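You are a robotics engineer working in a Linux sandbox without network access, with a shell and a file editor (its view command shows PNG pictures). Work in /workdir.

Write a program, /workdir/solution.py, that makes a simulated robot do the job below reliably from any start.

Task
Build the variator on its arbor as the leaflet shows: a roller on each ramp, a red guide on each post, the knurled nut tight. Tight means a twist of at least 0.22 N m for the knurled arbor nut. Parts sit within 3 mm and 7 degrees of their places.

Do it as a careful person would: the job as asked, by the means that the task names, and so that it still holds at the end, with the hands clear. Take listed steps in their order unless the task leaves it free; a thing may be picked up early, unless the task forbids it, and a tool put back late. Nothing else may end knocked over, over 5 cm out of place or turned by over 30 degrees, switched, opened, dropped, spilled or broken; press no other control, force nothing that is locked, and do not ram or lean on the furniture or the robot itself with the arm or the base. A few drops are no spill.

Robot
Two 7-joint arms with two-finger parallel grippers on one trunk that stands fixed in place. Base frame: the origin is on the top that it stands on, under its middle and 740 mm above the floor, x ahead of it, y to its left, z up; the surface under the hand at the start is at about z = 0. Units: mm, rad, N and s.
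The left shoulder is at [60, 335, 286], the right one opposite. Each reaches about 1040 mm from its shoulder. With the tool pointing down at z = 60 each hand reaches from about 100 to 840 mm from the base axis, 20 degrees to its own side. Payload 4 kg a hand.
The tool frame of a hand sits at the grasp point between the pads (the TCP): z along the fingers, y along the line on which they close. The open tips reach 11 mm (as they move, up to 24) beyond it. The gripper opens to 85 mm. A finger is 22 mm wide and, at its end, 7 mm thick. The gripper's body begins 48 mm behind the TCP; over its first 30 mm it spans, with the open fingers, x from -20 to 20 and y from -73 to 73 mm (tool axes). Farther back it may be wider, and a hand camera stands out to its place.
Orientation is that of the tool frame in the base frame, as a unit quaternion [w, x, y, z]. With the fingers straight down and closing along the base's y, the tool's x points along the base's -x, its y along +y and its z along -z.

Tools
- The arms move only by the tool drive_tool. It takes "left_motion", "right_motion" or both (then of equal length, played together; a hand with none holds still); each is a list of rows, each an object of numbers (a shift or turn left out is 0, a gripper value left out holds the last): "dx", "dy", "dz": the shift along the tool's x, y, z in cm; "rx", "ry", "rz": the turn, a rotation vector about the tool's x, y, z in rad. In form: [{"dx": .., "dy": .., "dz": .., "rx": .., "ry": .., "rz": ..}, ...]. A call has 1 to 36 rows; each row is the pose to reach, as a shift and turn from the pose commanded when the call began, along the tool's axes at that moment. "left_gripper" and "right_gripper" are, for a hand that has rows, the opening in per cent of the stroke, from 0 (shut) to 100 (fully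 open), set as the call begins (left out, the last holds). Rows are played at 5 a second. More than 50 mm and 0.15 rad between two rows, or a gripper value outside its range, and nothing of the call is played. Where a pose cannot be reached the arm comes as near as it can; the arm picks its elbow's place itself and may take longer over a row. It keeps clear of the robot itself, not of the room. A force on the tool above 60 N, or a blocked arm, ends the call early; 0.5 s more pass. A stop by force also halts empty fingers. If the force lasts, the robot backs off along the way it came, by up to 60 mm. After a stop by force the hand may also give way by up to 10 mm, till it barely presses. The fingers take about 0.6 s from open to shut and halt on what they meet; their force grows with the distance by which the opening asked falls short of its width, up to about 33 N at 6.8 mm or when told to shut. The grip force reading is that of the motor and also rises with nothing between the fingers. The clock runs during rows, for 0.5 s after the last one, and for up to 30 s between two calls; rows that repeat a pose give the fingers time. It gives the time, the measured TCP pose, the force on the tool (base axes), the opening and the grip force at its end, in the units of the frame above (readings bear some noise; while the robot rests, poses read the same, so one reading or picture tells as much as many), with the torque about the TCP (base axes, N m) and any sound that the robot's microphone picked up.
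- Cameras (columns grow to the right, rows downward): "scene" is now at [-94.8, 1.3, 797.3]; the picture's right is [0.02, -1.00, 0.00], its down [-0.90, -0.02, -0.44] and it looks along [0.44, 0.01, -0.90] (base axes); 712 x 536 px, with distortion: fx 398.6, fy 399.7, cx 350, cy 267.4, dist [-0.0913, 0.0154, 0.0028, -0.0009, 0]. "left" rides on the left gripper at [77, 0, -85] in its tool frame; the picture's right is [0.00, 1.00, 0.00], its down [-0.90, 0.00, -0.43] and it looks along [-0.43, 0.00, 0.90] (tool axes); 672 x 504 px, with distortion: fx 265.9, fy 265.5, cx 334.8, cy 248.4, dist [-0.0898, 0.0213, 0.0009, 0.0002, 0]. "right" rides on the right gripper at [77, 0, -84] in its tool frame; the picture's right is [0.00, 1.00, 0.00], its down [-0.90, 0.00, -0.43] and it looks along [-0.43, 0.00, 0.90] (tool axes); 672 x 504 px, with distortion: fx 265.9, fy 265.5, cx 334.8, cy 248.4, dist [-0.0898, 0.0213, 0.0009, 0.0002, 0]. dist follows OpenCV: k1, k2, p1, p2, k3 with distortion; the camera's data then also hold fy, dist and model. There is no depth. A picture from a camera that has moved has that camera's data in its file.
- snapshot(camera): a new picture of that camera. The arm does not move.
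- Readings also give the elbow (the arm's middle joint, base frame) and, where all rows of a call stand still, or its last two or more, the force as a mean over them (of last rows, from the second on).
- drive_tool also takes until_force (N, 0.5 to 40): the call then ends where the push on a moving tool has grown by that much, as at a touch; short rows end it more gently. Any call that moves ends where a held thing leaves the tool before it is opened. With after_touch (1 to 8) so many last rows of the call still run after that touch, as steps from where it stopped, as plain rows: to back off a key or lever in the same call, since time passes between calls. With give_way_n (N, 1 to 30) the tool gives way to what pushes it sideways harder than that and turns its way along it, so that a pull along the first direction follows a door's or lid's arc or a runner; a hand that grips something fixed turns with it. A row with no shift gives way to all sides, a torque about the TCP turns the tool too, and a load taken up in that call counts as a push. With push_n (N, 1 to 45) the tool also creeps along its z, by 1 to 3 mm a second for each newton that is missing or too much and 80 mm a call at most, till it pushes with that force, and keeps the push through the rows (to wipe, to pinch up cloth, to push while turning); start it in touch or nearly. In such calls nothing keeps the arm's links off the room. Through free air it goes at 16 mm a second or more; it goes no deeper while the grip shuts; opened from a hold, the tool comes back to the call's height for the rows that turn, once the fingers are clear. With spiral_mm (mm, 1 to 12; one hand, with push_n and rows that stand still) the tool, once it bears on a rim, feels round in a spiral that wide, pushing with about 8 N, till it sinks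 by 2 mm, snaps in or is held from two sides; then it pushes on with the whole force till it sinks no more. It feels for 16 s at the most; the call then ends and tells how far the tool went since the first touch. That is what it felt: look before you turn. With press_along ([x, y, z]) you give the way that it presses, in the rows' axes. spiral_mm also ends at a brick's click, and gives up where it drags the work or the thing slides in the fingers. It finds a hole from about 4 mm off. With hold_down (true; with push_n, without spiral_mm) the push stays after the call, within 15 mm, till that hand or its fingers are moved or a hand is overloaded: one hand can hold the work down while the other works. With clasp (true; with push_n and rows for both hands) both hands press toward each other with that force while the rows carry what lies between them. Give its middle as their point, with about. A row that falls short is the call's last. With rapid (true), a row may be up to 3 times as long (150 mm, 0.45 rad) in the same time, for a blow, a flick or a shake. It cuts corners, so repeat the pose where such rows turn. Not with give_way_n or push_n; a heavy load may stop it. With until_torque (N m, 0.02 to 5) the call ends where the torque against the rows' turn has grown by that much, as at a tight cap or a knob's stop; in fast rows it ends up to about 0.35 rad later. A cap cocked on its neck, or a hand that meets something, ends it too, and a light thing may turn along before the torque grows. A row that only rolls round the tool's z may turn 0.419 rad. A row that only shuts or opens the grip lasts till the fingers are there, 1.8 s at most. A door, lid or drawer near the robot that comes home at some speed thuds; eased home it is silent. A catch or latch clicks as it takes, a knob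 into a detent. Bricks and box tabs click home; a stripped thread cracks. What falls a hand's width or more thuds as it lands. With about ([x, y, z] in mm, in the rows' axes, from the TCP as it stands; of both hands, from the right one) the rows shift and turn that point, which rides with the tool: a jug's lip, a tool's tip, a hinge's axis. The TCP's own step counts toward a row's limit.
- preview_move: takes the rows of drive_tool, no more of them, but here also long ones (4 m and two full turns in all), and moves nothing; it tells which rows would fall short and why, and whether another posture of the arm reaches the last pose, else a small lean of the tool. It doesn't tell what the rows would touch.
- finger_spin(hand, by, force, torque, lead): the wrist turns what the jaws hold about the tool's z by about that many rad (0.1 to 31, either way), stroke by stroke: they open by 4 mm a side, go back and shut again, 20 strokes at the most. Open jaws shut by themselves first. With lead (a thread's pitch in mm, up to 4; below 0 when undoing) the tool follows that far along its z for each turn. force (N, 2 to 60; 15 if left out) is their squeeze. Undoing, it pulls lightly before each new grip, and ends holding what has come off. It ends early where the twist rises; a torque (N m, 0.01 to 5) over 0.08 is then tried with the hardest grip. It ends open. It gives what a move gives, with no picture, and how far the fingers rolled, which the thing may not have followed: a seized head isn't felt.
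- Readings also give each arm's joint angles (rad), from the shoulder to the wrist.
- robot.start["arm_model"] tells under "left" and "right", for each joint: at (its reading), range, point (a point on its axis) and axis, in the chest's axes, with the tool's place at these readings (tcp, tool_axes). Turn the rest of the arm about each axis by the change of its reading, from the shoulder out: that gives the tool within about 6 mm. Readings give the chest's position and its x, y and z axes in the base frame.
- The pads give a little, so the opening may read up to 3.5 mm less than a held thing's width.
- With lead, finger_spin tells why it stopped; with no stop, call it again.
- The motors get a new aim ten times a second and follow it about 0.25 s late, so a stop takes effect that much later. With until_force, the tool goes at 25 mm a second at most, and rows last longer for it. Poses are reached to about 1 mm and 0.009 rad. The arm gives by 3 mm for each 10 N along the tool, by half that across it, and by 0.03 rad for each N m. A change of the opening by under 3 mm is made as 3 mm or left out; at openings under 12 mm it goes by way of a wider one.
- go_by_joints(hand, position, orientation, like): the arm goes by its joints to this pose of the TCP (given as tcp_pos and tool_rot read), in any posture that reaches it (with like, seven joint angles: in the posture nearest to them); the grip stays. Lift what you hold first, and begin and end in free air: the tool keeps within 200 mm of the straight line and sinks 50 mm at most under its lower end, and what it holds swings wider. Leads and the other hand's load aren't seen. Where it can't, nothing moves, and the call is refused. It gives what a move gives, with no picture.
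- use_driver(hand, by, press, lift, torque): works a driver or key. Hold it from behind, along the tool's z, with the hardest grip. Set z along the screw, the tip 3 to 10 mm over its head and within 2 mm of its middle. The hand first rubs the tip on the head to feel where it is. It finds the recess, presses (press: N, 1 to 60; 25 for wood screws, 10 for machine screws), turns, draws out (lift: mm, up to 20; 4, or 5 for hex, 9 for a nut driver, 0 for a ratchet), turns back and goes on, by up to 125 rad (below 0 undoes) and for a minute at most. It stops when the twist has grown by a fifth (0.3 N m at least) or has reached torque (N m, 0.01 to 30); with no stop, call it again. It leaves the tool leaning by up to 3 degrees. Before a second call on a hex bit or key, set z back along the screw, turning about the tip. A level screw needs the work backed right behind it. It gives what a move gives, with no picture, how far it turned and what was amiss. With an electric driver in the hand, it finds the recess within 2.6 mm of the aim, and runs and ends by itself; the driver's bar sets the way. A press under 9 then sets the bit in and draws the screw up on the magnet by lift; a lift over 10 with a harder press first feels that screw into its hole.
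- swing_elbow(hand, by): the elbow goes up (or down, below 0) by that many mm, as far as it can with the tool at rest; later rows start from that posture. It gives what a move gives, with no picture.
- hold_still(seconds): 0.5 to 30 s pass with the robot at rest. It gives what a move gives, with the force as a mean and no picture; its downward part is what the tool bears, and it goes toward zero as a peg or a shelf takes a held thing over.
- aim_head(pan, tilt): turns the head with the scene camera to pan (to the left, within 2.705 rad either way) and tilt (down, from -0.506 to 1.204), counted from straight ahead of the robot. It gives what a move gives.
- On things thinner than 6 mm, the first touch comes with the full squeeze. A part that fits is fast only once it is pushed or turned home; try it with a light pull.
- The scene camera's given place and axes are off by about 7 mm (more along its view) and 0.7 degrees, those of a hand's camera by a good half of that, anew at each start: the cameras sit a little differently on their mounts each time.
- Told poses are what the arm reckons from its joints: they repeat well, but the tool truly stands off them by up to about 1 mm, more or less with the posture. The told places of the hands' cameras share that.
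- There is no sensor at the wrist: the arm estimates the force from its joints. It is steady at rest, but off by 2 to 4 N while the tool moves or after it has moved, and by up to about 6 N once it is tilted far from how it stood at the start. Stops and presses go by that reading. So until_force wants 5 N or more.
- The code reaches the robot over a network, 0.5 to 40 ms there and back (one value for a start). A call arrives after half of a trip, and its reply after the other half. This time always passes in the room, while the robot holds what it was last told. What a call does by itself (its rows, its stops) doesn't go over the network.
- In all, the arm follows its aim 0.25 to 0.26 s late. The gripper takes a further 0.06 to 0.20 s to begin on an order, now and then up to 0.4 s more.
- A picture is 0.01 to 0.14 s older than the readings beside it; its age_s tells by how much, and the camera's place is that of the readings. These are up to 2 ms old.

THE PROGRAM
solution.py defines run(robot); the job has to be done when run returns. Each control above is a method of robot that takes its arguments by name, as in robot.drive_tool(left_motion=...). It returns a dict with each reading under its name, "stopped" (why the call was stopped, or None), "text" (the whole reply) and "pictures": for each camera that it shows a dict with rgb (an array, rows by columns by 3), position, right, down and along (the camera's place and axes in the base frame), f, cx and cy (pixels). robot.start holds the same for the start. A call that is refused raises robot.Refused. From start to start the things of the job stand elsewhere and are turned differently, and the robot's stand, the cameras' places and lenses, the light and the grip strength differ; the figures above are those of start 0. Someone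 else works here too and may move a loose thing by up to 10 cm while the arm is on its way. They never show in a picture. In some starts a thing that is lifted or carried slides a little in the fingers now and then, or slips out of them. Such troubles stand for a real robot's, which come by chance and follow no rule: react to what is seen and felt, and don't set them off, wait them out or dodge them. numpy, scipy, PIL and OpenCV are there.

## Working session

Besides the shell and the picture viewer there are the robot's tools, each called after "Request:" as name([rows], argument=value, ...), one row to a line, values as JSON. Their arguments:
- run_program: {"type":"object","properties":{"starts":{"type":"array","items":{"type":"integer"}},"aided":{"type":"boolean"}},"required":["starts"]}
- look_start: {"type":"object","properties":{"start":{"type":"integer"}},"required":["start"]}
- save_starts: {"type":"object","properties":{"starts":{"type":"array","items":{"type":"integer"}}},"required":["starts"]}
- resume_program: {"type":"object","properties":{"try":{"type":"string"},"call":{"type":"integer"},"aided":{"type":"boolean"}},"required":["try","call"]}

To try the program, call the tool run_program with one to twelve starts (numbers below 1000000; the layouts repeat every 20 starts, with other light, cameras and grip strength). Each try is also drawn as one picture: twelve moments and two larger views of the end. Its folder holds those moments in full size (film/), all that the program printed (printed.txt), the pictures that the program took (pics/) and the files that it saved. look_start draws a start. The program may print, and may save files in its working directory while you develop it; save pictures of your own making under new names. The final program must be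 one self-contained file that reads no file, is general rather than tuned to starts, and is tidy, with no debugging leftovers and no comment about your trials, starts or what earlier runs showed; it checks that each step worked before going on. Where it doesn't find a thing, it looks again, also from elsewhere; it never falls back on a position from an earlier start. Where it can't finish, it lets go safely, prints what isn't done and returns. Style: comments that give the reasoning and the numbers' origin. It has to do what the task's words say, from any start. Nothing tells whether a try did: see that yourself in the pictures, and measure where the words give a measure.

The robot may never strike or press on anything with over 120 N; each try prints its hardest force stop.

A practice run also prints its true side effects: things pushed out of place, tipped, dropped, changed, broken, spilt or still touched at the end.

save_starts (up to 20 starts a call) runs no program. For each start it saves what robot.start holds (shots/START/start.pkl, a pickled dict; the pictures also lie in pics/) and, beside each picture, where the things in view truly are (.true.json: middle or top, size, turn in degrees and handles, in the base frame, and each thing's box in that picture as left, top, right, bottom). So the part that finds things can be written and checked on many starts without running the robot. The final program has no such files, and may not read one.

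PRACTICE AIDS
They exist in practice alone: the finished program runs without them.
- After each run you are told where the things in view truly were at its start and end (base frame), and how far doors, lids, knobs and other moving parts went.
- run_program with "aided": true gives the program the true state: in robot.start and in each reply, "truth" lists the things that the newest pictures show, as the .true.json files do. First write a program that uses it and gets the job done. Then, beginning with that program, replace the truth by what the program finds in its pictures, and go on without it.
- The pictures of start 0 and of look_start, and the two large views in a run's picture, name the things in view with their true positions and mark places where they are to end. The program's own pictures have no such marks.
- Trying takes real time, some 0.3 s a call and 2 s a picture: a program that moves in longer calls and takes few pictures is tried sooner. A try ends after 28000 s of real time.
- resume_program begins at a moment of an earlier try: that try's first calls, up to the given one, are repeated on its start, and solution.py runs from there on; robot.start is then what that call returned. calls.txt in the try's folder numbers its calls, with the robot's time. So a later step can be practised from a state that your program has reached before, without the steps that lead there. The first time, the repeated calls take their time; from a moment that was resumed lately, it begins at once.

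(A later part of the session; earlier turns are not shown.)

```bash
cd /workdir && cat src/70_planning.py
```

```text
# ---------------------------------------------------------------- planning

# What a part can catch on as it comes down: the pocket's walls, the post, or else the shaft's top.
CATCH = {ROLLER: STACK[PULLEY] + 19.1, GUIDE: STACK[PULLEY] + 41}
STEEPEST = 1.06     # lean of the tool, 60 degrees: beyond it the finger links meet the table
PICK_PLAY = 7       # the jaws open this much wider than a part to come down round it
SHOVE = 14          # the fingers' way when they push a part: about its own width
GRAZE = 0.7         # the tips may bear on the floor by this much; the arm gives 0.3 mm for each N


def nearest_twin(kind, T, seat):
    """Of all the turns in which a part fills the seat alike, the one nearest to the pose T."""
    if kind.round:
        axis = seat[:3, 2] * (1 if seat[:3, 2] @ T[:3, 2] >= 0 else -1)
        turn = unit(np.cross(T[:3, 2], axis)) * np.arccos(min(1.0, T[:3, 2] @ axis))
        return pose(seat[:3, 3], pose(turn=turn)[:3, :3] @ T[:3, :3])
    return min(seat @ kind.twins, key=lambda S: differ(S, T)[1])


def seats(bench, kind):
    """The places where parts of this kind belong."""
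    pulley, plate = bench.of(PULLEY)[0].pose, bench.of(PLATE)[0].pose
    if kind is ROLLER:
        # It comes to rest at the foot of its ramp, 25 mm from the axis; the fingers need 1.5 mm more.
        return [pulley @ pocket @ shift(26.5, 0, 20.3) @ spin(x=PI / 2) for pocket in SIXTHS]
    if kind is GUIDE:
        # Its slot has to take the post and its foot the plate's notch, so it goes midway between them.
        midway = blend(pulley @ shift(z=33), nearest_twin(PLATE, pulley, plate), 0.5)
        return [midway @ post @ shift(38.4, 0, 3.5) for post in THIRDS]
    turn = heading((pulley if kind is PLATE else bench.arbor)[:3, 0])
    return [pose(bench.arbor[:3, 3] + STACK[kind] * UP, (0, 0, turn))]


def free_seats(bench, kind):
    taken = [part.pose for part in bench.of(kind) if part.fitted]
    return [seat for seat in seats(bench, kind) if all(apart(seat, T) > 8 for T in taken)]


def wedged(bench, part):
    """Whether a part is a roller that lies in the mouth of a pocket, over 18 degrees askew."""
    return part.kind is ROLLER and any(differ(part.pose, seat)[0] < 8 and abs(part.pose[:3, 2] @ seat[:3, 2]) < 0.95
                                       for seat in seats(bench, ROLLER))


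def on_axis(grip):
    """Whether a hold has the part's middle on the tool's axis, as it must be for the wrist to spin it."""
    return np.hypot(*inverse(grip)[:2, 3]) < 1.5


def way_out(tool):
    """The most upward way along which open pads slide off a part."""
    return unit(UP - tool[:3, 1] * tool[2, 1])


class Station:
    """Where a part is gripped or let go: for each hold, the costs of the part's likeliest poses there.

    Reach and lean are rated for all at once; the slow test for clearance is made only of the favourites."""

    CHOICE = 60         # poses that are kept for each hold

    def __init__(self, bench, arm, part, holds, usable, poses, costs, lean, play, drop=0.0):
        self.bench, self.arm, self.part, self.holds, self.poses = bench, arm, part, holds, np.array(poses)
        self.play, self.drop = play, drop       # how much wider the jaws open; how high it may be let go
        self.usual = 0.6 + 0.2 * drop           # stands for the cost of clearance until that is tested
        self.rises = {}
        self.places = np.zeros((len(holds), self.CHOICE), int)
        self.costs = np.full(self.places.shape, np.inf)
        floors, ups = bench.floor(self.poses[:, :3, 3]), self.poses[:, 2, :3]
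        for hold in np.flatnonzero(usable):
            grip, width, _ = holds[hold]
            leans, slopes = slant(-(ups @ grip[:3, :3])), np.abs(ups @ grip[:3, 1])
            places = np.flatnonzero((leans <= lean) & (slopes < 0.5))
            lowest = (ups[places] @ apply(grip, hand_corners(width)).T).min(1) + self.poses[places, 2, 3]
            places = places[lowest + drop + GRAZE > floors[places]]
            if len(places):
                rated = (costs + 2 * leans + 2.5 * leans ** 4 + 3 * slopes)[places]
                rated += arm.strain(self.poses[places] @ grip)
                best = np.argsort(rated)[:self.CHOICE]
                self.places[hold, :len(best)], self.costs[hold, :len(best)] = places[best], rated[best] + self.usual
        self.least = self.costs.min(1)

    def clearance(self, T, grip, width):
        """The cost of bringing the hand here: infinite if it would touch anything."""
        bench, tool = self.bench, T @ grip
        others, shut = bench.solids(self.part), apply(tool, hand_points(round(width)))
        barred = sum(np.less(differ(tool, S), (70, 0.4)).all() for S in self.arm.barred)
        if (barred > 1 or bench.room(shut, bench.floors, 1) < -GRAZE or bench.room(shut, others, 1) < 0.4
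                or bench.room(apply(tool, WRIST_POINTS), others, 13) < 13):
            return np.inf
        opened = apply(tool, hand_points(round(width + self.play)))
        swept = np.vstack([opened + rise * way_out(tool) for rise in (0, 8, 22)])
        # Beside the board the fingers have to pass its edge, which is known to a millimetre or so.
        low = swept[swept[:, 2] < BOARD_TOP - 1]
        room = min(bench.room(swept, others, 6), bench.room(low, bench.floors[1:2], 7) - 1)
        if room < 0.4 or bench.room(swept, [(self.part.kind.shape, T)], 1) < 0.4:
            return np.inf
        # The robot stops an arm some 15 to 30 mm short of its own body.
        aloof = bench.room(apply(tool, hand_points(85)), bench.body, 32)
        snags = sum(apart(tool, snag) < 12 and abs(tool[:3, 1] @ snag[:3, 1]) > 0.9 for snag in bench.snags)
        return 0.15 * (6 - room) + 0.3 * (32 - aloof) + 3 * snags + 8 * barred

    def settle(self, hold):
        """Test the favourite for a hold. Gives (the part's pose, its rise) if that was tested before."""
        which = hold, self.costs[hold].argmin()
        T, (grip, width, _) = self.poses[self.places[which]], self.holds[hold]
        if which in self.rises:
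            return T, self.rises[which]
        best = np.inf, 0.0
        for rise in np.arange(self.drop, -0.1, -0.75):
            cost = self.clearance(shift(z=rise) @ T, grip, width) + 0.25 * rise
            if cost >= best[0]:
                break
            best = cost, rise
        self.costs[which] += best[0] - self.usual
        self.rises[which], self.least[hold] = best[1], self.costs[hold].min()
        return None


def cheapest(choices):
    """The best of (arm, costs of the holds, stations): (cost, arm, hold, stations, their results), or None."""
    while True:
        totals = [costs + sum(station.least for station in stations) for _, costs, stations in choices]
        best = int(np.argmin([total.min() for total in totals]))
        hold, (arm, _, stations) = int(totals[best].argmin()), choices[best]
        if totals[best][hold] == np.inf:
            return None
        results = []
        for station in stations:
            results.append(station.settle(hold))
            if results[-1] is None:
                break
        else:
            return totals[best][hold], arm, hold, stations, results


def reach_for(bench, part, holds, lean, play):
    """The best way to get at a part that stays where it is: (arm, grip, width)."""
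    costs, everyone = np.array([cost for _, _, cost in holds]), np.ones(len(holds), bool)
    poses = part.pose @ (part.kind.twins if play else np.eye(4)[None])
    best = cheapest([(arm, costs, [Station(bench, arm, part, holds, everyone, poses,
                                           0.6 * (arm is not bench.active), lean, play)]) for arm in bench.arms])
    if best is None:
        raise Miss(f"no way was found to get at the {part.kind.name}")
    _, arm, hold, _, [(T, _)] = best
    return arm, inverse(part.pose) @ T @ holds[hold][0], holds[hold][1]


def shoves(bench, part):
    """Holds with shut jaws beside a part's top, from where they can push it toward more room."""
    cloud, others, holds = apply(part.pose, part.kind.cloud), bench.solids(part), []
    for turn in yaws(8):
        way = turn[:3, 0]
        cost = sum(10 - bench.room(cloud + 2 * UP + share * SHOVE * way, bench.floors[1:] + others, 10)
                   for share in (0.5, 1)) / 5 + sum(4 * (way @ tried > 0.9) for tried in part.shoved)
        for roll, lean, depth in product(yaws(4), (0, -0.5, 0.5), (7, 3.5, 2)):
            tips = np.r_[part.pose[:2, 3], cloud[:, 2].max() - depth + 11 * np.sin(abs(lean))]
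            tool = pose(tips) @ turn @ roll @ spin(y=lean) @ OUTWARD @ shift(z=-fingertip(0))
            while fingers(0).gap(apply(inverse(tool), cloud)).min() < 2.5:
                tool = pose(-1.5 * way) @ tool
            if bench.room(apply(pose(SHOVE * way) @ tool, hand_points(0)), others, 1) > 0:
                holds.append((inverse(part.pose) @ tool, 0, cost + 3 / depth))
    if not holds:
        raise Miss(f"the {part.kind.name} cannot be pushed anywhere")
    return holds


def ease_of_regrip(bench, kind, turn, spot):
    """The cost of taking a part up again that is set down so, with the arm that suits it."""
    lean = slant(turn[:3, 2]) / 2 * (kind is not ROLLER)
    if not 0.3 < lean < 1.25:       # upright, or upside down and so two moves from it
        return min(arm.strain(arm.facing(spot + 30 * UP)[None])[0] for arm in bench.arms)
    # To be stood up it is gripped from half way toward its top, with the camera on the low side.
    tool = pose(spot + 12 * UP, (0, 0, heading(turn[:3, 2]))) @ spin(y=lean) @ OUTWARD @ shift(z=-24)
    cost = min(arm.strain(tool[None])[0] for arm in bench.arms)
    clear = cost < np.inf and bench.room(apply(tool, hand_points(24)), bench.floors + bench.solids(), 4) > 3
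    return cost if clear else np.inf


def goals(bench, part, spots):
    """Where a part may be put, the best sorts first: (least cost, poses, their costs, lean, play, drop)."""
    kind = part.kind
    # The nut is spun by the wrist, so the tool has to stand along the shaft. Between the posts and the
    # other rollers there is room only for upright fingers that open by a millimetre each.
    lean, play = {ROLLER: (0.12, 2), NUT: (0.12, 8)}.get(kind, (0.55, 6))
    shifts = (0, -1, 1) if kind is ROLLER else (0,)         # a roller finds the foot of its ramp by itself
    poses = [seat @ shift(x) @ kind.twins for seat in free_seats(bench, kind) for x in shifts]
    yield 0.0, np.vstack(poses), 0.0, lean, play, kind.drop

    def like(turn):
        if kind.round:
            return abs(abs(part.pose[2, 2]) - abs(turn[2, 2])) < 0.1
        return part.pose[2, :3] @ turn[2, :3] > 0.95

    ready = kind.rests[0]
    again = 3 * like(ready) + 20 * (like(ready) and part.staged > 0)
    # Let go at a tilt of 15 degrees, well short of toppling, a part rocks back onto its foot.
    tipped = [spin(y=a) for a in (0.26, -0.26)] + [spin(x=a) for a in (0.26, -0.26)] * (not kind.round)
    sorts = [(2.0 + again, [ready]), (6.0 + again, [T @ ready for T in tipped] * (not like(ready))),
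             (14.0, [turn for turn in kind.rests[1:] if not like(turn)] * (not like(ready) and not kind.round)),
             (26.0, [turn for turn in kind.rests[1:] if like(turn)])]
    for least, rests in sorted(sorts, key=lambda sort: sort[0]):
        poses, costs = [], []
        for rest, yaw in product(rests, yaws(16)):
            lying = kind.lying(yaw @ rest, (0, 0, 0)) @ (kind.twins if kind is ROLLER else kind.twins[::24])
            for spot in spots:
                way = apart(part.pose, pose(spot)) + apart(pose(spot), bench.arbor)
                cost = ease_of_regrip(bench, kind, yaw @ rest, spot) + way / 700
                if cost < 4:
                    poses.extend(pose(spot) @ lying)
                    costs.extend([least + cost] * len(lying))
        if poses:
            yield least, poses, np.array(costs), STEEPEST, PICK_PLAY, 0.75


class Stuck(Miss):
    """No hold and goal go together: the fingers lack room, or the part sits badly in them."""


class Plan:
    """How a part is moved once: to its seat, or to a bare spot where it can be gripped better."""

    def __init__(self, bench, part, spots, holder=None):
        """With a holder, that arm has the part already and only its goal is chosen."""
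        kind = part.kind
        holds = [(holder.grip, holder.span, 0.0)] if holder else kind.holds
        costs, everyone = np.array([cost for _, _, cost in holds]), np.ones(len(holds), bool)
        picks = {holder: []} if holder else {
            arm: [Station(bench, arm, part, holds, everyone, part.pose @ kind.twins,
                          0.6 * (arm is not bench.active), STEEPEST, PICK_PLAY)] for arm in bench.arms}
        best, choices = None, []
        for least, *goal in goals(bench, part, spots):
            if best and best[0] < least + 2:
                break
            for arm, pick in picks.items():
                usable = np.isfinite(pick[0].least) if pick else everyone
                if kind is NUT and least == 0:
                    usable = usable & [on_axis(grip) for grip, _, _ in holds]
                choices.append((arm, costs, pick + [Station(bench, arm, part, holds, usable, *goal)]))
            best = cheapest(choices)
            if best and best[0] < 4:
                break
        if best is None:
            raise Stuck(f"no way was found to move the {kind.name}")
        _, self.arm, hold, stations, results = best
        self.cost = best[0]  #DEV
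        grip, self.span, _ = holds[hold]
        self.grip = grip if holder else inverse(part.pose) @ results[0][0] @ grip
        goal, self.rise = results[-1]
        self.goal = goal @ grip @ inverse(self.grip)
        self.play = stations[-1].play
        self.seating = apart(self.goal, bench.arbor) < 50
        self.catch = CATCH.get(kind, SHAFT_TOP) - apply(self.goal, kind.cloud)[:, 2].min() - self.rise
```

```bash
cd /workdir && cat src/80_job.py
```

```text
# ---------------------------------------------------------------- the job

# Outward and sideways offsets of the aim, for further tries at a seat with half a millimetre of play.
NUDGES = [(0, 0), (0, 0), (0, 0.7), (0, -0.7), (0.8, 0), (-0.8, 0), (0.8, 1.2), (0.8, -1.2)]

PITCH = 1.25        # of the arbor's thread
TIGHT = 0.22        # N m, as the task asks; the nut is drawn up to twice that if the grip allows
DOUBT = 0.06        # N m by which the arm's reading of a twist scatters
HEAD_AIMS = [(0.0, 1.1), (0.3, 1.0), (-0.3, 1.0), (0.0, 0.8)]      # pan and tilt; the first shows the whole table


class Job:
    def __init__(self, robot):
        self.robot, self.bench = robot, Bench(robot)
        self.finder = Finder(self.bench)
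        self.spots = []         # bare places to set parts down
        self.ruler = None       # the board's pose as the head's camera shows it

    def head_view(self):
        return View(self.robot.snapshot(camera="scene")["pictures"]["scene"])

    def get_bearings(self):
        """Find the arbor and the leaflet, measure the cameras' mounts and look for all parts."""
        bench = self.bench
        for arm in bench.arms:
            bench.park(arm)
        for pan, tilt in HEAD_AIMS:
            self.robot.aim_head(pan=pan, tilt=tilt)
            view = self.head_view()
            arbor = find_arbor(view)
            if arbor is not None:
                break
        else:
            raise Miss("the arbor was not found")
        # That camera's told pose is rough, so the board's outline serves as its ruler.
        self.ruler = fit(BOARD, arbor, [view], (3, 3, 15, 0.01, 0.01, 0.02), 6)
        leaflet = find_leaflet(view, self.ruler)
        bench.arbor, bench.board, bench.leaflet = arbor, arbor, arbor @ leaflet
        views = []
        for arm in bench.arms[::-1]:
            calibrate(bench, arm)
            bench.board, bench.leaflet = bench.arbor, bench.arbor @ leaflet
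            _log(arm.name, 'fix', arm.fix[:3, 3], rotvec(arm.fix) * 100, 'arbor', bench.arbor[:3, 3], heading(bench.arbor[:3, 0]) * 100, 'leaflet', bench.leaflet[:3, 3], heading(bench.leaflet[:3, 0]) * 100)  #DEV
            views += self.finder.overview(arm)
        self.finder.take_stock(views)
        self.spots = self.finder.survey.bare_spots
        return True

    def follow_board(self):
        """The board stands loose on the table. If it has been shifted, all that is on it has gone along."""
        bench, view = self.bench, self.head_view()
        # An arm may hide much of the outline, so only a good match elsewhere counts.
        if match(BOARD, self.ruler, [view]) > 0.4:
            return
        change = find_board(view, self.ruler)
        if match(BOARD, self.ruler @ change, [view]) < 0.55:
            return
        print("The board has been shifted.")
        moved = bench.board @ change @ inverse(bench.board)
        for part in bench.parts:
            if part.pose is not None and bench.floor(part.pose[None, :3, 3])[0] > 0:
                part.pose = moved @ part.pose
        self.ruler, bench.board, bench.arbor = self.ruler @ change, moved @ bench.board, moved @ bench.arbor
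        self.spots = [apply(moved, spot) if spot[2] else spot for spot in self.spots
                      if spot[2] or bench.room(spot[None], [(BOARD, bench.board)]) >= 30]

    def free_spots(self, part):
        """The bare places that no other part has come near since."""
        need, others = max(30, part.kind.radius + 10), self.bench.solids(part)
        return [spot for spot in self.spots if self.bench.room(spot + grid([0], [0], [10, 60]), others, need) >= need]

    def plan(self, part, holder=None):
        return Plan(self.bench, part, self.free_spots(part), holder)

    # -- one move of a part

    def grasp(self, part, arm, grip, span):
        """Bring open fingers down round a part and shut them."""
        bench, kind = self.bench, part.kind
        tool = part.pose @ grip
        above = pose(32 * way_out(tool))
        bench.travel(arm, above @ tool, span + PICK_PLAY)
        if not arm.allowed([blend(above @ tool, tool, share) for share in (0.5, 1)]):
            arm.barred.append(tool)
            raise Miss(f"the {arm.name} arm cannot get down to the {kind.name} that way")
        # The last look before the grip is taken in the same posture, so the arm's own errors drop out.
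        view, others = arm.look(), bench.solids(part)
        T = fit(kind.shape, part.pose, [view], (1, 1, 0, 0, 0, 0.04), 4, others)
        score = match(kind.shape, T, [view], others)
        _log('  hover', T[:3, 3] - part.pose[:3, 3], 'score %.2f' % score)  #DEV
        if score < 0.7 * SEEN:
            bench.snags.append(tool)
            raise Miss(f"the {kind.name} is no longer seen where it was")
        part.pose, tool = T, T @ grip
        arm.move(blend(tool, above @ tool, 0.75), pace=0.2)
        # Far out, the arm may stay short without any touch; a second approach takes that out.
        for _ in range(2):
            touched = arm.feel(tool, way_out(tool), 10, 4)
            short = (arm.tcp[:3, 3] - tool[:3, 3]) @ way_out(tool) > 1.5
            if touched or not short:
                break
        if short:
            bench.snags.append(tool)
            raise Miss(f"the fingers met something beside the {kind.name}")
        # The pads will centre the part and square it up; along them it stays as it stands.
        arm.jaws(0)
        off = inverse(tool) @ arm.tcp
        _log('  grip', arm.tcp[:3, 3] - tool[:3, 3], 'width', arm.width, span, arm.force)  #DEV
        arm.grip, arm.span = grip @ shift(off[0, 3], 0, off[2, 3]), span
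        if not arm.holding():
            bench.snags.append(tool)
            raise Miss(f"the jaws shut to {arm.width:.0f} mm on the {kind.name}")

    def lift(self, arm):
        """Raise the load clear of its neighbours and, if it is on the shaft, of that."""
        T, height = arm.aim @ inverse(arm.grip), 30
        if apart(T, self.bench.arbor) < 12:
            height = max(height, SHAFT_TOP + 6 - apply(T, arm.load.kind.cloud)[:, 2].min())
        arm.move(shift(z=height) @ arm.aim, pace=0.15)

    def release(self, arm, play, height=30):
        arm.load = None
        arm.jaws(arm.span + play)
        arm.move(pose(height * way_out(arm.aim)) @ arm.aim, pace=0.2)

    def check_load(self, arm, view):
        """Look how the part sits in the fingers, where it may have slid."""
        kind = arm.load.kind
        arm.check_grip()
        held, axes, has_slid = arm.tcp @ inverse(arm.grip), arm.tcp[:3, :3], False
        T = fit(kind.shape, held, [view], (0.4, 0.25, 0.25, 0.004, 0.01, 0.01), 3, axes=axes)
        score = match(kind.shape, T, [view])
        # Between the pads it can slide in their plane and turn about the line of the grip.
        pads = arm.tcp @ shift(z=fingertip(arm.span) - 3)
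        poses = [pads @ spin(y=turn) @ inverse(pads) @ held for turn in steps(0.6, 0.06)]
        for _, S in search(kind.shape, poses, grid(steps(1.5, 0.75), [0], steps(9, 0.75)) @ axes.T, [view], 0.8)[:3]:
            S = fit(kind.shape, S, [view], (0.5, 0.25, 1.5, 0.004, 0.06, 0.01), 2, axes=axes)
            slid = match(kind.shape, S, [view])
            # A shift along the line of sight hardly shows, and a small part can be fitted wrongly that way.
            shown = view.project(apply(nearest_twin(kind, T, S), kind.cloud)) - view.project(apply(T, kind.cloud))
            if np.linalg.norm(shown, axis=1).mean() < 2.5:
                continue
            if slid > score:  #DEV
                _log('     alt %.2f' % slid, (inverse(arm.tcp) @ S - inverse(arm.grip))[:3, 3], axes.T @ rotvec(S @ inverse(held)) * 100)  #DEV
            # One view of so few edges allows chance matches of up to 0.35.
            if slid > max(1.2 * score + 0.05, 0.42):
                T, score, has_slid = S, (slid - 0.05) / 1.2, True
        _log('  load %.2f' % score, (inverse(arm.tcp) @ T - inverse(arm.grip))[:3, 3], axes.T @ rotvec(T @ inverse(held)) * 100, 'w', arm.width)  #DEV
        _held(arm)  #DEV
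        arm.grip, arm.load.pose = inverse(T) @ arm.tcp, T
        if has_slid:
            raise Miss(f"the {kind.name} has slid in the fingers")

    def check_arbor(self, arm, view):
        """Measure the arbor, and the pulley and the plate on it, from where the arm now stands."""
        bench = self.bench
        shape, known = (PULLEY.shape, bench.of(PULLEY)[0].pose) if arm.load.kind is ROLLER else (ARBOR, bench.arbor)
        moved = seen_beside(bench, shape, known, view)
        _log('  stack', moved[:3, 3])  #DEV
        arbor, others = moved @ bench.arbor, [thing for thing in bench.solids() if thing[0] not in (ARBOR, CLEATS)]
        if in_plain_view(ARBOR, arbor, [view], others) and match(ARBOR, arbor, [view], others) < 1.3 * SEEN:
            raise Miss("the arbor is not where it was")
        bench.arbor = arbor
        for part in bench.parts:
            if part.fitted:
                part.pose = moved @ part.pose
        track_stack(bench, [view])

    def aim_at(self, arm, plan):
        """Look at the load and its goal, and give the tool's pose for letting go."""
        def seat():
            return min(free_seats(self.bench, part.kind), key=lambda S: apart(S, plan.goal))

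        part, view = arm.load, arm.look()
        self.check_load(arm, view)
        if plan.seating:
            before = seat()
            self.check_arbor(arm, view)
            plan.goal = seat() @ inverse(before) @ plan.goal
        return shift(z=plan.rise) @ nearest_twin(part.kind, part.pose, plan.goal) @ arm.grip

    def lower(self, arm, tool, catch):
        """Go down to a pose; the load may meet something from catch above it. Tell how far it stays short."""
        height = arm.aim[2, 3] - tool[2, 3]
        arm.move(shift(z=max(height - 2, catch + 3)) @ tool, pace=0.2)
        if height > catch + 7:
            arm.feel(shift(z=catch + 3) @ tool, UP, 12, 4)
        _log('  pause', arm.tcp[:3, 3] - tool[:3, 3])  #DEV
        # A millimetre more than needed makes sure that the part bears, or that its bevel guides it in.
        touched = arm.feel(shift(z=-1.2) @ tool, UP, 12, np.clip(catch / 4, 2, 4))
        _log('  down', touched, arm.tcp[:3, 3] - tool[:3, 3], arm.force)  #DEV
        return arm.tcp[2, 3] - tool[2, 3]

    def insert(self, arm, plan, tool):
        """Bring the load down into its seat."""
        kind = arm.load.kind
        if kind in STACK:
            # The shaft stands firm, so a part that catches on it can feel its way round.
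            if self.lower(arm, tool, plan.catch) < 3:
                return
            for _ in range(3):
                arm.look()  #DEV
                arm.read(self.robot.drive_tool(**arm.rows([arm.aim]), push_n=10, spiral_mm=3,
                                               press_along=(-arm.aim[2, :3]).tolist()))
                _log('  spiral', arm.tcp[:3, 3] - tool[:3, 3], arm.force)  #DEV
                # No step on the shaft is so near to a seat: the rest is what it has slid down in the fingers.
                if arm.tcp[2, 3] - tool[2, 3] < 6:
                    return
        else:
            # The pulley would only be dragged round by that, so the part is lifted and aimed anew.
            shorts = []
            for outward, sideways in NUDGES:
                radial = spin(z=heading((plan.goal - self.bench.arbor)[:3, 3]))
                nudge = pose(apply(radial, (outward, sideways, 0)))
                shorts.append(self.lower(arm, nudge @ tool, plan.catch))
                # A roller dips only 2 to 3 mm between its walls before it is let go, hardly more than its height
                # is in doubt. So it has to pass the aim or an earlier try, until both sides have been tried.
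                sure = kind is not ROLLER or shorts[-1] < max(-0.2, max(shorts) - 1.5) or len(shorts) > 4
                if sure and shorts[-1] < min(3, 0.35 * plan.catch):
                    return
                arm.look()  #DEV
                arm.move(shift(z=plan.catch + 10) @ tool, pace=0.2)
                tool = self.aim_at(arm, plan)
        raise Miss(f"the {kind.name} did not go into its seat")

    def put(self, arm, plan):
        part = arm.load
        foot = apply(plan.goal, part.kind.cloud)[:, 2].min()
        height = SHAFT_TOP + 12 - foot if plan.seating else 25
        self.bench.travel(arm, shift(z=height) @ plan.goal @ arm.grip)
        tool = self.aim_at(arm, plan)
        _log('  put', 'seat' if plan.seating else 'stage', (tool @ inverse(arm.grip))[:3, 3], 'rise', plan.rise, 'lean %.2f' % slant(-tool[:3, 2]))  #DEV
        if not plan.seating:
            # It may have slid by some millimetres unseen; a peg would hold it up by more.
            if self.lower(arm, shift(z=0.9) @ tool, 2) > 5:
                self.spots = [spot for spot in self.spots if apart(pose(spot), plan.goal) > 20]
                raise Miss(f"something is in the way where the {part.kind.name} was to be set down")
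            part.staged += 1
        elif part.kind is NUT:
            # The nut comes to rest on the thread about 8 mm above its seat.
            arm.move(shift(z=arm.aim[2, 3] - tool[2, 3] - 3) @ tool, pace=0.2)
            arm.feel(tool, UP, 6, 1.5)
            _log('  nut down', arm.tcp[:3, 3] - tool[:3, 3], arm.force)  #DEV
            return self.run_down(arm, part)
        else:
            self.insert(arm, plan, tool)
        arm.look()  #DEV
        part.pose = shift(z=-plan.rise) @ tool @ inverse(arm.grip)
        self.release(arm, plan.play, max(height, 25))

    # -- the nut

    def run_down(self, arm, nut):
        """Spin the nut down its thread and tighten it. Whether it is home then is seen afterwards."""
        arm.load = None
        # The hand follows the thread's lead, also if the nut does not, so it stops just under the seat.
        while (arm.tcp @ inverse(arm.grip))[2, 3] > STACK[NUT] - 1.5:
            height = arm.tcp[2, 3]
            reply = arm.read(self.robot.finger_spin(hand=arm.name, by=12.5, lead=PITCH, torque=TIGHT))
            _log('  spin', (arm.tcp @ inverse(arm.grip))[:3, 3], arm.force, arm.width, {k: v for k, v in reply.items() if k in ('stopped', 'fingers rolled', 'strokes')})  #DEV
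            if reply["stopped"] or arm.tcp[2, 3] > height - 0.5:
                break
        nut.pose = self.bench.arbor @ shift(z=max(STACK[NUT], (arm.tcp @ inverse(arm.grip))[2, 3]))
        nut.tight = self.tighten(arm) > TIGHT + DOUBT
        self.release(arm, 10)

    def tighten(self, arm):
        """Turn the nut on in small steps with the hardest grip, and give the twist that it has borne.

        A stroke back can drag the nut loose by some degrees, so the last turn is made here, one way only."""
        def turn():
            if arm.drive([arm.aim @ spin(z=0.03)] * 3, free=False) or differ(arm.tcp, start)[0] > 4:
                raise Miss("the hand strayed from the nut")
            _nut(arm)  #DEV
            return -arm.moment @ arm.tcp[:3, 2]

        start, roll = arm.aim, arm.posture[5]
        arm.follow(lambda share: start @ spin(z=-share * roll))     # back to the middle of the wrist's range
        idle = np.mean([turn() for _ in range(4)])      # what the arm reads with open jaws
        arm.jaws(0)
        twists, borne = [0.0], 0.0
        # The pads bite and slip by turns, every 30 degrees of the knurl; 40 steps give them two bites.
        while len(twists) <= 40 and borne < 2 * TIGHT:
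            twists.append(turn() - idle)
            borne = max(borne, np.mean(twists[-2:]))
        _log('  twist %.2f' % borne, 'idle %.2f' % idle, np.array(twists))  #DEV
        return borne

    def work_nut(self, nut):
        """The nut is on the shaft but not home and tight: turn it on, or back it off to start it anew."""
        arm, *hold = reach_for(self.bench, nut, [hold for hold in NUT.holds if on_axis(hold[0])], 0.2, PICK_PLAY)
        self.grasp(nut, arm, *hold)
        if not nut.tight:
            return self.run_down(arm, nut)
        nut.tight = False
        # Each call raises it by two turns, as far as the thread's start, 8 mm above the seat.
        for _ in range(int(np.ceil((STACK[NUT] + 7.5 - nut.pose[2, 3]) / (2 * PITCH)))):
            arm.read(self.robot.finger_spin(hand=arm.name, by=-4 * PI, lead=-PITCH, force=60))
        nut.pose = self.bench.arbor @ shift(z=STACK[NUT] + 8)
        self.release(arm, 10)

    # -- putting things right

    def shove(self, part):
        """Where the fingers have no room round a part, push it aside a little."""
        arm, grip, _ = reach_for(self.bench, part, shoves(self.bench, part), 0.6, 0)
        tool = part.pose @ grip
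        way = unit((part.pose[:3, 3] - apply(tool, (0, 0, fingertip(0)))) * (1, 1, 0))
        part.shoved.append(way)
        self.bench.travel(arm, shift(z=25) @ tool, 0)
        arm.move(shift(z=10) @ tool, pace=0.2)
        if not arm.feel(tool, UP, 8, 2):
            arm.feel(pose(SHOVE * way) @ tool, -way, 8, 1.5)
        _log('  shove', way, arm.tcp[:3, 3] - tool[:3, 3], arm.force)  #DEV
        arm.move(shift(z=30) @ arm.aim, pace=0.2)

    def draw_out(self, roller):
        """Stand a wedged roller on the wall beside its pocket, where there is room for the fingers.

        A push would only turn the pulley. Under a light press that binds on its boss, and shut fingers can
        draw the roller's top toward its low end. At 23 mm from the axis they pass between hub and posts."""
        bench, pulley = self.bench, self.bench.of(PULLEY)[0]
        radial = pose(pulley.pose[:3, 3] * (1, 1, 0), (0, 0, heading((roller.pose - pulley.pose)[:3, 3])))
        side = -1 if roller.pose[:3, 2] @ radial[:3, 1] > 0 else 1
        above = radial @ shift(23, -4 * side, apply(roller.pose, ROLLER.cloud)[:, 2].max() + fingertip(0) + 3)
        holds = [(inverse(roller.pose) @ above @ spin(z=roll) @ OUTWARD, 0, 0) for roll in (PI / 2, -PI / 2)]
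        arm, grip, _ = reach_for(bench, roller, holds, 0.1, 0)
        bench.travel(arm, shift(z=30) @ roller.pose @ grip, 0)
        arm.feel(shift(z=-6) @ roller.pose @ grip, UP, 6, 2)
        # The wall's middle is 30 degrees away, and the more the roller leans, the more way it takes to right it.
        rest = PI / 6 + 0.35 * slant(roller.pose[:3, 2])
        on_wall = inverse(pulley.pose) @ radial @ spin(z=side * PI / 6) @ shift(26, 0, CATCH[ROLLER] + 7)
        for _ in range(8):
            # The pulley may still turn along, so it is watched, in steps small enough to follow it.
            before, turn = inverse(pulley.pose) @ arm.tcp, side * min(0.2, rest)
            poses = [radial @ spin(z=turn * k / 6) @ inverse(radial) @ arm.aim for k in range(1, 7)]
            arm.read(self.robot.drive_tool(**arm.rows(poses), push_n=7))
            track_stack(bench, [arm.look()])
            rest -= side * rotvec(inverse(pulley.pose) @ arm.tcp @ inverse(before))[2]
            _log('  draw', side, 'rest %.2f' % rest, apply(inverse(radial) @ arm.tcp, (0, 0, fingertip(0))), arm.force, _truth(ROLLER, roller.pose))  #DEV
            if rest < 0.03:
                break
        roller.pose = pulley.pose @ on_wall
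        arm.move(shift(z=35) @ arm.aim, pace=0.2)

    def set_down(self):
        """Put what a hand holds on a bare spot, with the fingers straight down, however it sits in them."""
        bench, arm = self.bench, self.bench.active
        if not (arm and arm.load):
            return True
        part, tools = arm.load, [arm.facing(spot) for spot in self.free_spots(arm.load)]
        points = np.vstack([apply(inverse(arm.grip), part.kind.cloud), hand_points(round(arm.span))])
        tools = [T @ shift(z=-points[:, 2].max()) for T in tools]
        tools = [T for T in tools if arm.strain(T[None])[0] < 2 and bench.freedom(arm, shift(z=20) @ T, arm.span) > 18]
        if not tools:
            raise Miss(f"no place was found for the {part.kind.name}")
        tool = min(tools, key=lambda T: apart(T, arm.aim))
        self.spots = [spot for spot in self.spots if apart(pose(spot), tool) > 1]       # another one next time
        bench.travel(arm, shift(z=25) @ tool)
        arm.feel(shift(z=-2) @ tool, UP, 8, 3)
        part.pose = arm.tcp @ inverse(arm.grip)
        self.release(arm, PICK_PLAY)
        return True

    def square_up(self):
        """The guides lock the plate to the pulley, so both can be turned to the leaflet's bearing by the hub."""
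        bench, plate = self.bench, self.bench.of(PLATE)[0]
        turn = wrap(heading(bench.arbor[:3, 0]) - heading(plate.pose[:3, 0]), 2 * PI / 3)
        if abs(turn) < 0.06:        # half of the 7 degrees allowed
            return True
        _log('  square up %.1f' % np.degrees(turn))  #DEV
        arm, *hold = reach_for(bench, plate, PLATE.holds, 0.3, PICK_PLAY)
        self.grasp(plate, arm, *hold)
        moved = bench.arbor @ spin(z=turn) @ inverse(bench.arbor)
        arm.move(moved @ arm.aim, pace=0.2)
        for part in bench.parts:
            if part.fitted:
                part.pose = moved @ part.pose
        self.release(arm, PICK_PLAY)
        views = self.finder.close_ups(apply(plate.pose, PLATE.middle), plate)
        track_stack(bench, views)
        self.finder.recheck(views)
        return False

    def recover(self):
        """After a miss: note a lost part, loosen empty jaws, and draw the hand up out of the work."""
        bench, arm = self.bench, self.bench.active
        if arm is None:
            return
        if arm.load and not arm.holding():
            part, arm.load = arm.load, None
            under = (arm.tcp @ inverse(arm.grip))[:3, 3]
            part.pose = part.kind.lying(part.kind.rests[0], [*under[:2], bench.floor(under[None])[0]])
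        with suppress(Miss, self.robot.Refused):
            if not arm.load:
                arm.jaws(arm.width + 3)
            if bench.freedom(arm, arm.aim, arm.width) < 12:
                arm.move(pose(40 * way_out(arm.aim)) @ arm.aim, pace=0.2)

    # -- the whole

    def note_if_seated(self, part):
        """Mark a part as fitted if it was seen well within the 3 mm and 7 degrees of a free seat."""
        kind = part.kind
        for seat in free_seats(self.bench, kind):
            seat = nearest_twin(kind, part.pose, seat @ shift(-1.3 * (kind is ROLLER)))
            way, angle = differ(part.pose, seat)
            if way < 10:  #DEV
                _log('  seat off', part.pose[:3, 3] - seat[:3, 3], 'angle %.1f' % np.degrees(angle))  #DEV
            if way < 2.3 and angle < 0.1 and (part.tight or kind is not NUT):
                turn = heading((part.pose @ inverse(seat))[:3, 0]) * (kind in (PULLEY, PLATE))
                part.pose, part.fitted = seat @ spin(z=turn), True
        return part.fitted

    def advance(self, part):
        """Look where a part is, and take it one move nearer to its seat."""
        bench, plan = self.bench, None
        self.follow_board()
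        if not (bench.active and bench.active.load):
            self.finder.locate(part)
            _found(part)  #DEV
            if self.note_if_seated(part):
                return
            if part.kind is NUT and apart(part.pose, bench.arbor) < 4 and slant(part.pose[:3, 2]) < 0.2:
                return self.work_nut(part)
            try:
                plan = self.plan(part)
            except Stuck as stuck:
                print(f"{stuck}; pushing it aside")
                return self.draw_out(part) if wedged(bench, part) else self.shove(part)
            _log('  plan', plan.arm.name, 'cost %.1f' % plan.cost, 'span', plan.span, 'seat' if plan.seating else 'stage', 'rise', plan.rise, 'lean %.2f' % slant(-(part.pose @ plan.grip)[:3, 2]), inverse(plan.grip)[:3, 3])  #DEV
            self.grasp(part, plan.arm, plan.grip, plan.span)
            plan.arm.load = part
            self.lift(plan.arm)
            _held(plan.arm)  #DEV
        arm = bench.active
        try:
            # A seat is so narrow that the hold counts as it really turned out.
            plan = plan if plan and not plan.seating else self.plan(part, arm)
        except Stuck as stuck:
            print(f"{stuck}; setting it down")
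            self.set_down()
        else:
            self.put(arm, plan)

    def persist(self, step, tries):
        """Repeat a step until it tells that it is done."""
        for _ in range(tries):
            try:
                if step():
                    return True
            except (Miss, self.robot.Refused) as miss:
                print(miss)
                self.recover()
        return False

    def fit_part(self, part):
        for arm in self.bench.arms:
            arm.barred.clear()
        for _ in range(2):
            # Turning a guide over takes up to three moves; the rest is for slips and misses.
            if self.persist(lambda: self.advance(part) or part.fitted, 10):
                return True
            if self.persist(self.set_down, 2):
                part.pose = None        # what was taken for it may be something else, so the search begins anew
        return False

    def build(self):
        """Fit the parts in the leaflet's order. One that is later missed in its seat comes up again."""
        bench = self.bench
        for _ in range(2 * len(bench.parts)):
            _checkpoint(self)  #DEV
            part = next((part for part in bench.parts if not part.fitted), None)
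            if part is None:
                return
            if part.kind is WASHER:
                self.persist(self.square_up, 3)
            if not self.fit_part(part):
                return

    def clear_hands(self):
        if self.bench.active:
            self.bench.park(self.bench.active)
        return True


def run(robot):
    job = Job(robot)
    if job.persist(job.get_bearings, 3):
        job.build()
    job.persist(job.set_down, 4)
    job.persist(job.clear_hands, 3)
    undone = [part.kind.name for part in job.bench.parts if not part.fitted]
    print("Not fitted: " + ", ".join(undone) if undone else "The variator is built and its nut is tight.")
```

```bash
cd /workdir && cat src/20_shapes.py src/25_kinds.py
```

```text
# ---------------------------------------------------------------- the kit
# Sizes were measured on the parts. They are the kit's own; where things stand is always looked up.

THIRDS = [spin(z=PI + k * 2 * PI / 3) for k in range(3)]    # posts and notches, x pointing outward
SIXTHS = [spin(z=PI / 6 + k * PI / 3) for k in range(6)]    # roller pockets, likewise
BOARD_TOP = 12.0


def ring(inner, outer, height, bevel=0.0):
    """A ring about z with its middle at the origin; its outer edges may be bevelled."""
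    top = height / 2
    shape = Shape(1.0).tube(inner, outer, bevel - top, top - bevel).wall(outer, bevel - top, top - bevel)
    if bevel:
        shape.tube(inner, outer - bevel, -top, top).circle(outer, top - bevel).circle(outer, bevel - top)
    for z in (-top, top):
        shape.circle(inner, z).circle(outer - bevel, z)
    return shape


def pulley_shape():
    """Origin at its foot: hub, rim, flange, three posts and the walls of six roller pockets."""
    shape = Shape().tube(12.5, 15.5, 0, 28).tube(46.8, 49.5, 12, 28).tube(12.5, 53.6, 9.3, 11.3)
    shape.tube(15.5, 46.8, 11, 12).circle(12.5, 28).circle(46.7, 28).circle(49.7, 28.3).circle(53.7, 11.3)
    for pocket in SIXTHS:
        for y in (-7.6, 7.6):
            shape.line((17, y, 20), (40, y, 20), pocket)
        shape.box((21, 7.6, 12), (44, 12.1, 19.1), pocket).box((21, -12.1, 12), (44, -7.6, 19.1), pocket)
        shape.box((28, -7.5, 12), (45, 7.5, 19.1), pocket @ spin(z=PI / 6))
    for post in THIRDS:
        shape.box((37, -2.5, 19), (47.1, 2.5, 40), post)
        shape.outline([(37.5, -1.4, 42), (46.6, -1.4, 42), (46.6, 1.4, 42), (37.5, 1.4, 42)], post)
        for y in (-2.5, 2.5):
            shape.line((37, y, 39.6), (37, y, 20), post).line((47.1, y, 39.6), (47.1, y, 28), post)
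    return shape


def plate_shape():
    """Origin at its foot: a hub on a disc with three notches."""
    shape = Shape().tube(7.9, 13, 0, 11.75).tube(7.9, 22, 0, 4.9).tube(7.9, 31.85, 0, 3.8)
    shape.circle(7.9, 11.75).circle(13, 11.75)
    edge = np.arcsin(6.3 / 45.7)
    for notch in THIRDS:
        shape.circle(45.7, 3.45, edge, 2 * PI / 3 - edge, notch)
        shape.outline([(45.2, -6.3, 3.45), (31.85, -6.3, 3.8), (31.85, 6.3, 3.8), (45.2, 6.3, 3.45)],
                      notch, closed=False)
        for a in (0.36, 0.82, 1.28, 1.74):
            shape.box((25, -9.5, 0), (44.6, 9.5, 3.4), notch @ spin(z=a))
    return shape


def guide_shape():
    """Origin at its middle: a wide head above a narrow foot, with a slot that opens toward x."""
    shape = Shape(1.0).box((-6, -9, 0), (-2, 9, 8.5)).box((-6, -6, -8.5), (-2, 6, 8.5))
    shape.outline([(-6, -9, 8.5), (6, -9, 8.5), (6, -2.9, 8.5), (-2, -2.9, 8.5),
                   (-2, 2.9, 8.5), (6, 2.9, 8.5), (6, 9, 8.5), (-6, 9, 8.5)])
    shape.line((-6, -4, -8.5), (-6, 4, -8.5))
    for side in (-1, 1):
        slot, foot, head = side * 2.9, side * 6, side * 9
        shape.box((-6, min(slot, head), 0), (6, max(slot, head), 8.5))
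        shape.box((-6, min(slot, foot), -8.5), (6, max(slot, foot), 8.5))
        shape.outline([(-6, head, 8.5), (-6, head, 0), (6, head, 0), (6, head, 8.5)], closed=False)
        shape.line((-6, side * 4.5, -8.5), (6, side * 4.5, -8.5))
        for x in (-6, 6):
            shape.outline([(x, head, 0), (x, foot, 0), (x, foot, -7)], closed=False)
        for x in (-2, 6):
            shape.line((x, slot, 8.5), (x, slot, -7.5))
    return shape


def arbor_shape():
    """Origin on the table under its axis: base with four screws, collar, shaft and thread."""
    shape = Shape(2.0).box((-60, -65, BOARD_TOP), (60, 65, 27))
    shape.outline([(-60, -65, 27.3), (60, -65, 27.3), (60, 65, 27.3), (-60, 65, 27.3)])
    for x, y in grid([-50, 50], [-55, 55]):
        shape.circle(4.3, 28.2, frame=shift(x, y))
    shape.tube(0, 22, 27.3, 51.2).circle(22, 51.2).wall(22, 28, 51)
    shape.tube(0, 7.5, 51.2, 98.5).wall(7.5, 52, 98.5).tube(0, 6, 98.5, 113).wall(6, 100, 112)
    return shape


def board_shape():
    """The board that the arbor is cleated to, in the arbor's axes."""
    shape = Shape(6.0).box((-150, -350, 0), (130, 350, BOARD_TOP))
    return shape.outline([(x, y, BOARD_TOP) for x, y in ((-150, -350), (130, -350), (130, 350), (-150, 350))])


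def leaflet_shape():
    """Origin on the table under the middle of its lower edge; it leans back by 30 degrees."""
    face = shift(z=0.5) @ spin(y=PI / 6)
    shape = Shape(6.0).box((0, -210, 0), (60, 210, 305), face)
    return shape.outline([(0, -210, 0), (0, 210, 0), (0, 210, 305), (0, -210, 305)], face)


ARBOR, BOARD, LEAFLET = arbor_shape(), board_shape(), leaflet_shape()
BASE = Shape().box((-59, -64, 0), (59, 64, 28.2))          # the top of the arbor's base, within its bevel
CLEATS = Shape().box((-69, -31, 0), (69, 31, 21)).box((-31, -74, 0), (31, 74, 21))
TABLE = Shape().box((-2000, -2000, -100), (2000, 2000, 0))
WALL = Shape().box((200, -2000, 0), (400, 2000, 1500))      # behind the leaflet, from where the table ends


# ---------------------------------------------------------------- the hand (tool axes)

CAMERA = np.array([77.0, 0.0, -85.0])


def fingertip(width):
    """How far the tips stand beyond the TCP. They swing on 57.5 mm links.

    That is 11 mm when open, and 0.7 mm more by which the arm hangs lower than it reckons."""
    return np.sqrt(57.5 ** 2 - (width / 2 - 5.5) ** 2) - 32.3


@lru_cache(maxsize=None)
def fingers(width):
    """Pads, their backs, the links and the palm at a width in whole mm."""
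    tip, y = fingertip(width), width / 2
    shape = Shape().box((-20, -40, -100), (20, 40, -48))
    for side in (np.eye(4), spin(z=PI)):
        shape.box((-11, y, tip - 37.5), (11, y + 7, tip), side)
        shape.box((-7.5, y + 7, tip - 37.5), (7.5, y + 12, tip - 6), side)
        shape.box((-20, y, -100), (20, min(73, y + 45), tip - 36), side)
    return shape


# Points through the camera and the wrist. Thin things fit between them, so they need 13 mm of room.
WRIST_POINTS = (Shape().box((38, -45, -118), (101, 45, -82)).box((38, -45, -190), (80, 45, -165))
                .tube(38, 42, -350, -78).bulk(18.0))


@lru_cache(maxsize=None)
def hand_points(width):
    """Points on the outside of the fingers, closest together on the pads, and those of the wrist."""
    pads, links = Shape(), Shape()
    for box in fingers(width).boxes:
        (pads if box[1][0] < 12 else links).boxes.append(box)
    points = np.vstack([pads.bulk(4.0), links.bulk(9.0)])
    return np.vstack([points[fingers(width).gap(points) > -0.01], WRIST_POINTS])


@lru_cache(maxsize=None)
def hand_corners(width):
    """The few of those points that can be the first to meet a floor."""
    return hand_points(width)[ConvexHull(hand_points(width)).vertices]


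# ---------------------------------------------------------------- kinds of parts

OUTWARD = spin(x=PI)        # a tool with its fingers down and its camera toward x
UPRIGHT, ON_EDGE = np.eye(4), spin(y=PI / 2)


def yaws(count, period=2 * PI):
    return [spin(z=period * k / count) for k in range(count)]


def tilts(*rings):
    """Turns that tip z by each (angle, number of directions)."""
    return [T @ spin(y=angle) for angle, count in rings for T in yaws(count)]


def grips(width, height, frames, lean, depths, offsets=(0,)):
    """Ways to hold a part: (tool pose in its axes, width, cost).

    The pads close along a frame's y on a point of the part's axis at this height. The tool leans
    about y by up to lean, the tips pass the point by a depth, and the pads may sit to one side."""
    return [(shift(z=height) @ frame @ spin(y=tip) @ OUTWARD @ shift(offset, 0, depth - fingertip(width)),
             width, 0.5 * depths.index(depth) + 0.08 * abs(offset) + 0.2 * abs(wrap(tip, PI / 2)))
            for frame, tip, depth, offset in product(frames, steps(lean, PI / 12), depths, offsets)]


class Kind:
    """What is common to all parts of one sort."""

    def __init__(self, name, shape, holds, rests=(UPRIGHT,), askew=(), twins=(), colour=None, count=1, drop=0.0,
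                 plain=False):
        self.name, self.shape, self.colour, self.count = name, shape, colour, count
        self.holds = holds
        self.plain = plain      # a flat ring: it matches well where it is, and fairly on any other rim
        self.drop = drop        # how far above its seat it may be let go, where the fingers reach no lower
        self.rests = rests      # the ways it lies on a level top; the first is the way it is fitted
        self.round = not shape.boxes
        # Turns of a part that leans on something, and turns that leave it looking the same.
        self.askew = askew or tilts((0.35, 6), (0.7, 12), (1.1, 16), (PI / 2, 24))
        self.twins = np.array(twins or [flip @ T for flip in (UPRIGHT, spin(y=PI)) for T in yaws(24)])
        self.cloud = shape.bulk(4.0)
        self.radius = np.hypot(*self.cloud[:, :2].T).max()
        self.middle = np.mean(shape.bounds, axis=0) * UP

    def lying(self, turn, point):
        """Its pose when it is turned so and rests on a level top at point."""
        return pose(point) @ shift(z=-apply(turn, self.cloud)[:, 2].min()) @ turn

    def turns(self, thorough):
        """Turns to try on pictures; they lie 15 degrees apart about the vertical."""
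        if self.round:
            return [UPRIGHT] + self.askew if thorough else [UPRIGHT] + tilts((PI / 2, 24))[:12] * (len(self.rests) > 1)
        about = yaws(24 // len(self.twins), 2 * PI / len(self.twins))
        return [T @ rest for rest in self.rests for T in about] + self.askew * thorough

    def tidy(self, T):
        """The same pose of a round part, written with its z upward and its y level."""
        if not self.round:
            return T
        axis = T[:3, 2] * (1 if T[2, 2] >= 0 else -1)
        return pose(T[:3, 3]) @ spin(z=heading(axis)) @ spin(y=slant(axis))


ACROSS, BY_ENDS, BY_HUB = [UPRIGHT], [spin(x=PI / 2)], yaws(8, 2 * PI / 3)
SIDES, CORNERS = (0, -4, 4), (0, -4, 4, -8, 8)
LEANING_DISC = [lean @ T for lean in tilts((0.2, 6), (0.45, 10), (0.75, 16)) for T in yaws(10, 2 * PI / 3)]

SPACER = Kind("spacer", ring(7.8, 18, 5), grips(36, 0, ACROSS, 0.8, (4.5, 2.5, 1.5, 0), CORNERS),
              colour="yellow", drop=6, plain=True)
BOSS = Kind("drive boss", ring(8, 12, 33, 0.8),
            grips(24, 3, ACROSS, PI / 2, (5, 2.5), CORNERS) + grips(33, 0, BY_ENDS, 0, (6, 3), SIDES),
            rests=(UPRIGHT, ON_EDGE))
PULLEY = Kind("pulley", pulley_shape(), grips(31, 24, BY_HUB, 0.5, (3.6, 1.0, -1.2)),
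              askew=LEANING_DISC, twins=yaws(3))
# In the pulley the fingers have to stay above the hub, so a roller is taken by the top of its ends.
# The shallowest holds are for one that has fallen into the pulley the wrong way.
ROLLER = Kind("roller", ring(3, 9, 14),
              grips(14, 0, BY_ENDS, 0, (-3.5, 2, -5.5), CORNERS)
              + grips(18, 0, ACROSS, PI / 2, (4, 1.5, -1, -3.2), CORNERS),
              rests=(ON_EDGE, UPRIGHT), colour="yellow", count=6, drop=6)
PLATE = Kind("ramp plate", plate_shape(), grips(26, 9, BY_HUB, 0.3, (3.2, 0.4)),
             askew=LEANING_DISC, twins=yaws(3))
# A guide may lie on any of its six faces; on its side it may also tip onto its foot by 24 degrees.
GUIDE = Kind("guide", guide_shape(),
             grips(18, 4.25, yaws(2), PI, (3.2, 1), CORNERS)
             + grips(12, 0, [spin(z=PI / 2), spin(z=-PI / 2)], PI, (4, 1.5), CORNERS)
             + grips(17, 0, [spin(x=PI / 2), spin(x=-PI / 2)], PI, (4, 1.5), CORNERS),
             rests=(UPRIGHT, spin(y=PI / 2), spin(y=-PI / 2), spin(x=PI / 2), spin(x=-PI / 2),
                    spin(x=1.15), spin(x=-1.15), spin(x=PI)),
             askew=[lean @ T for T in yaws(15)
                    for lean in tilts((0.4, 7), (0.8, 12), (1.2, 15), (1.6, 16), (2.0, 15), (2.4, 11), (2.8, 6))],
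             twins=yaws(1), colour="red", count=3, drop=1.5)
# The pads splay at their very ends and may squeeze a thin part out, so the washer is taken deep.
WASHER = Kind("washer", ring(6.6, 15, 3), grips(30, 0, ACROSS, 0.8, (6, 4, 2, 1, 0), CORNERS), drop=4, plain=True)
NUT = Kind("nut", ring(6.8, 17, 15, 1.7), grips(34, 0, ACROSS, PI / 2, (5.5, 2.5, 0), CORNERS),
           rests=(UPRIGHT, ON_EDGE))
ORDER = [SPACER, BOSS, PULLEY, ROLLER, PLATE, GUIDE, WASHER, NUT]       # as the leaflet lists them

SHOULDER, SHAFT_TOP = 98.5, 114.0       # where the shaft narrows to its thread, and where that ends
# Heights on the arbor: its collar ends at 52 mm, and each part adds its own thickness.
STACK = {SPACER: 54.5, BOSS: 73.5, PULLEY: 57.0, PLATE: 90.0, WASHER: 103.5, NUT: 112.5}
```

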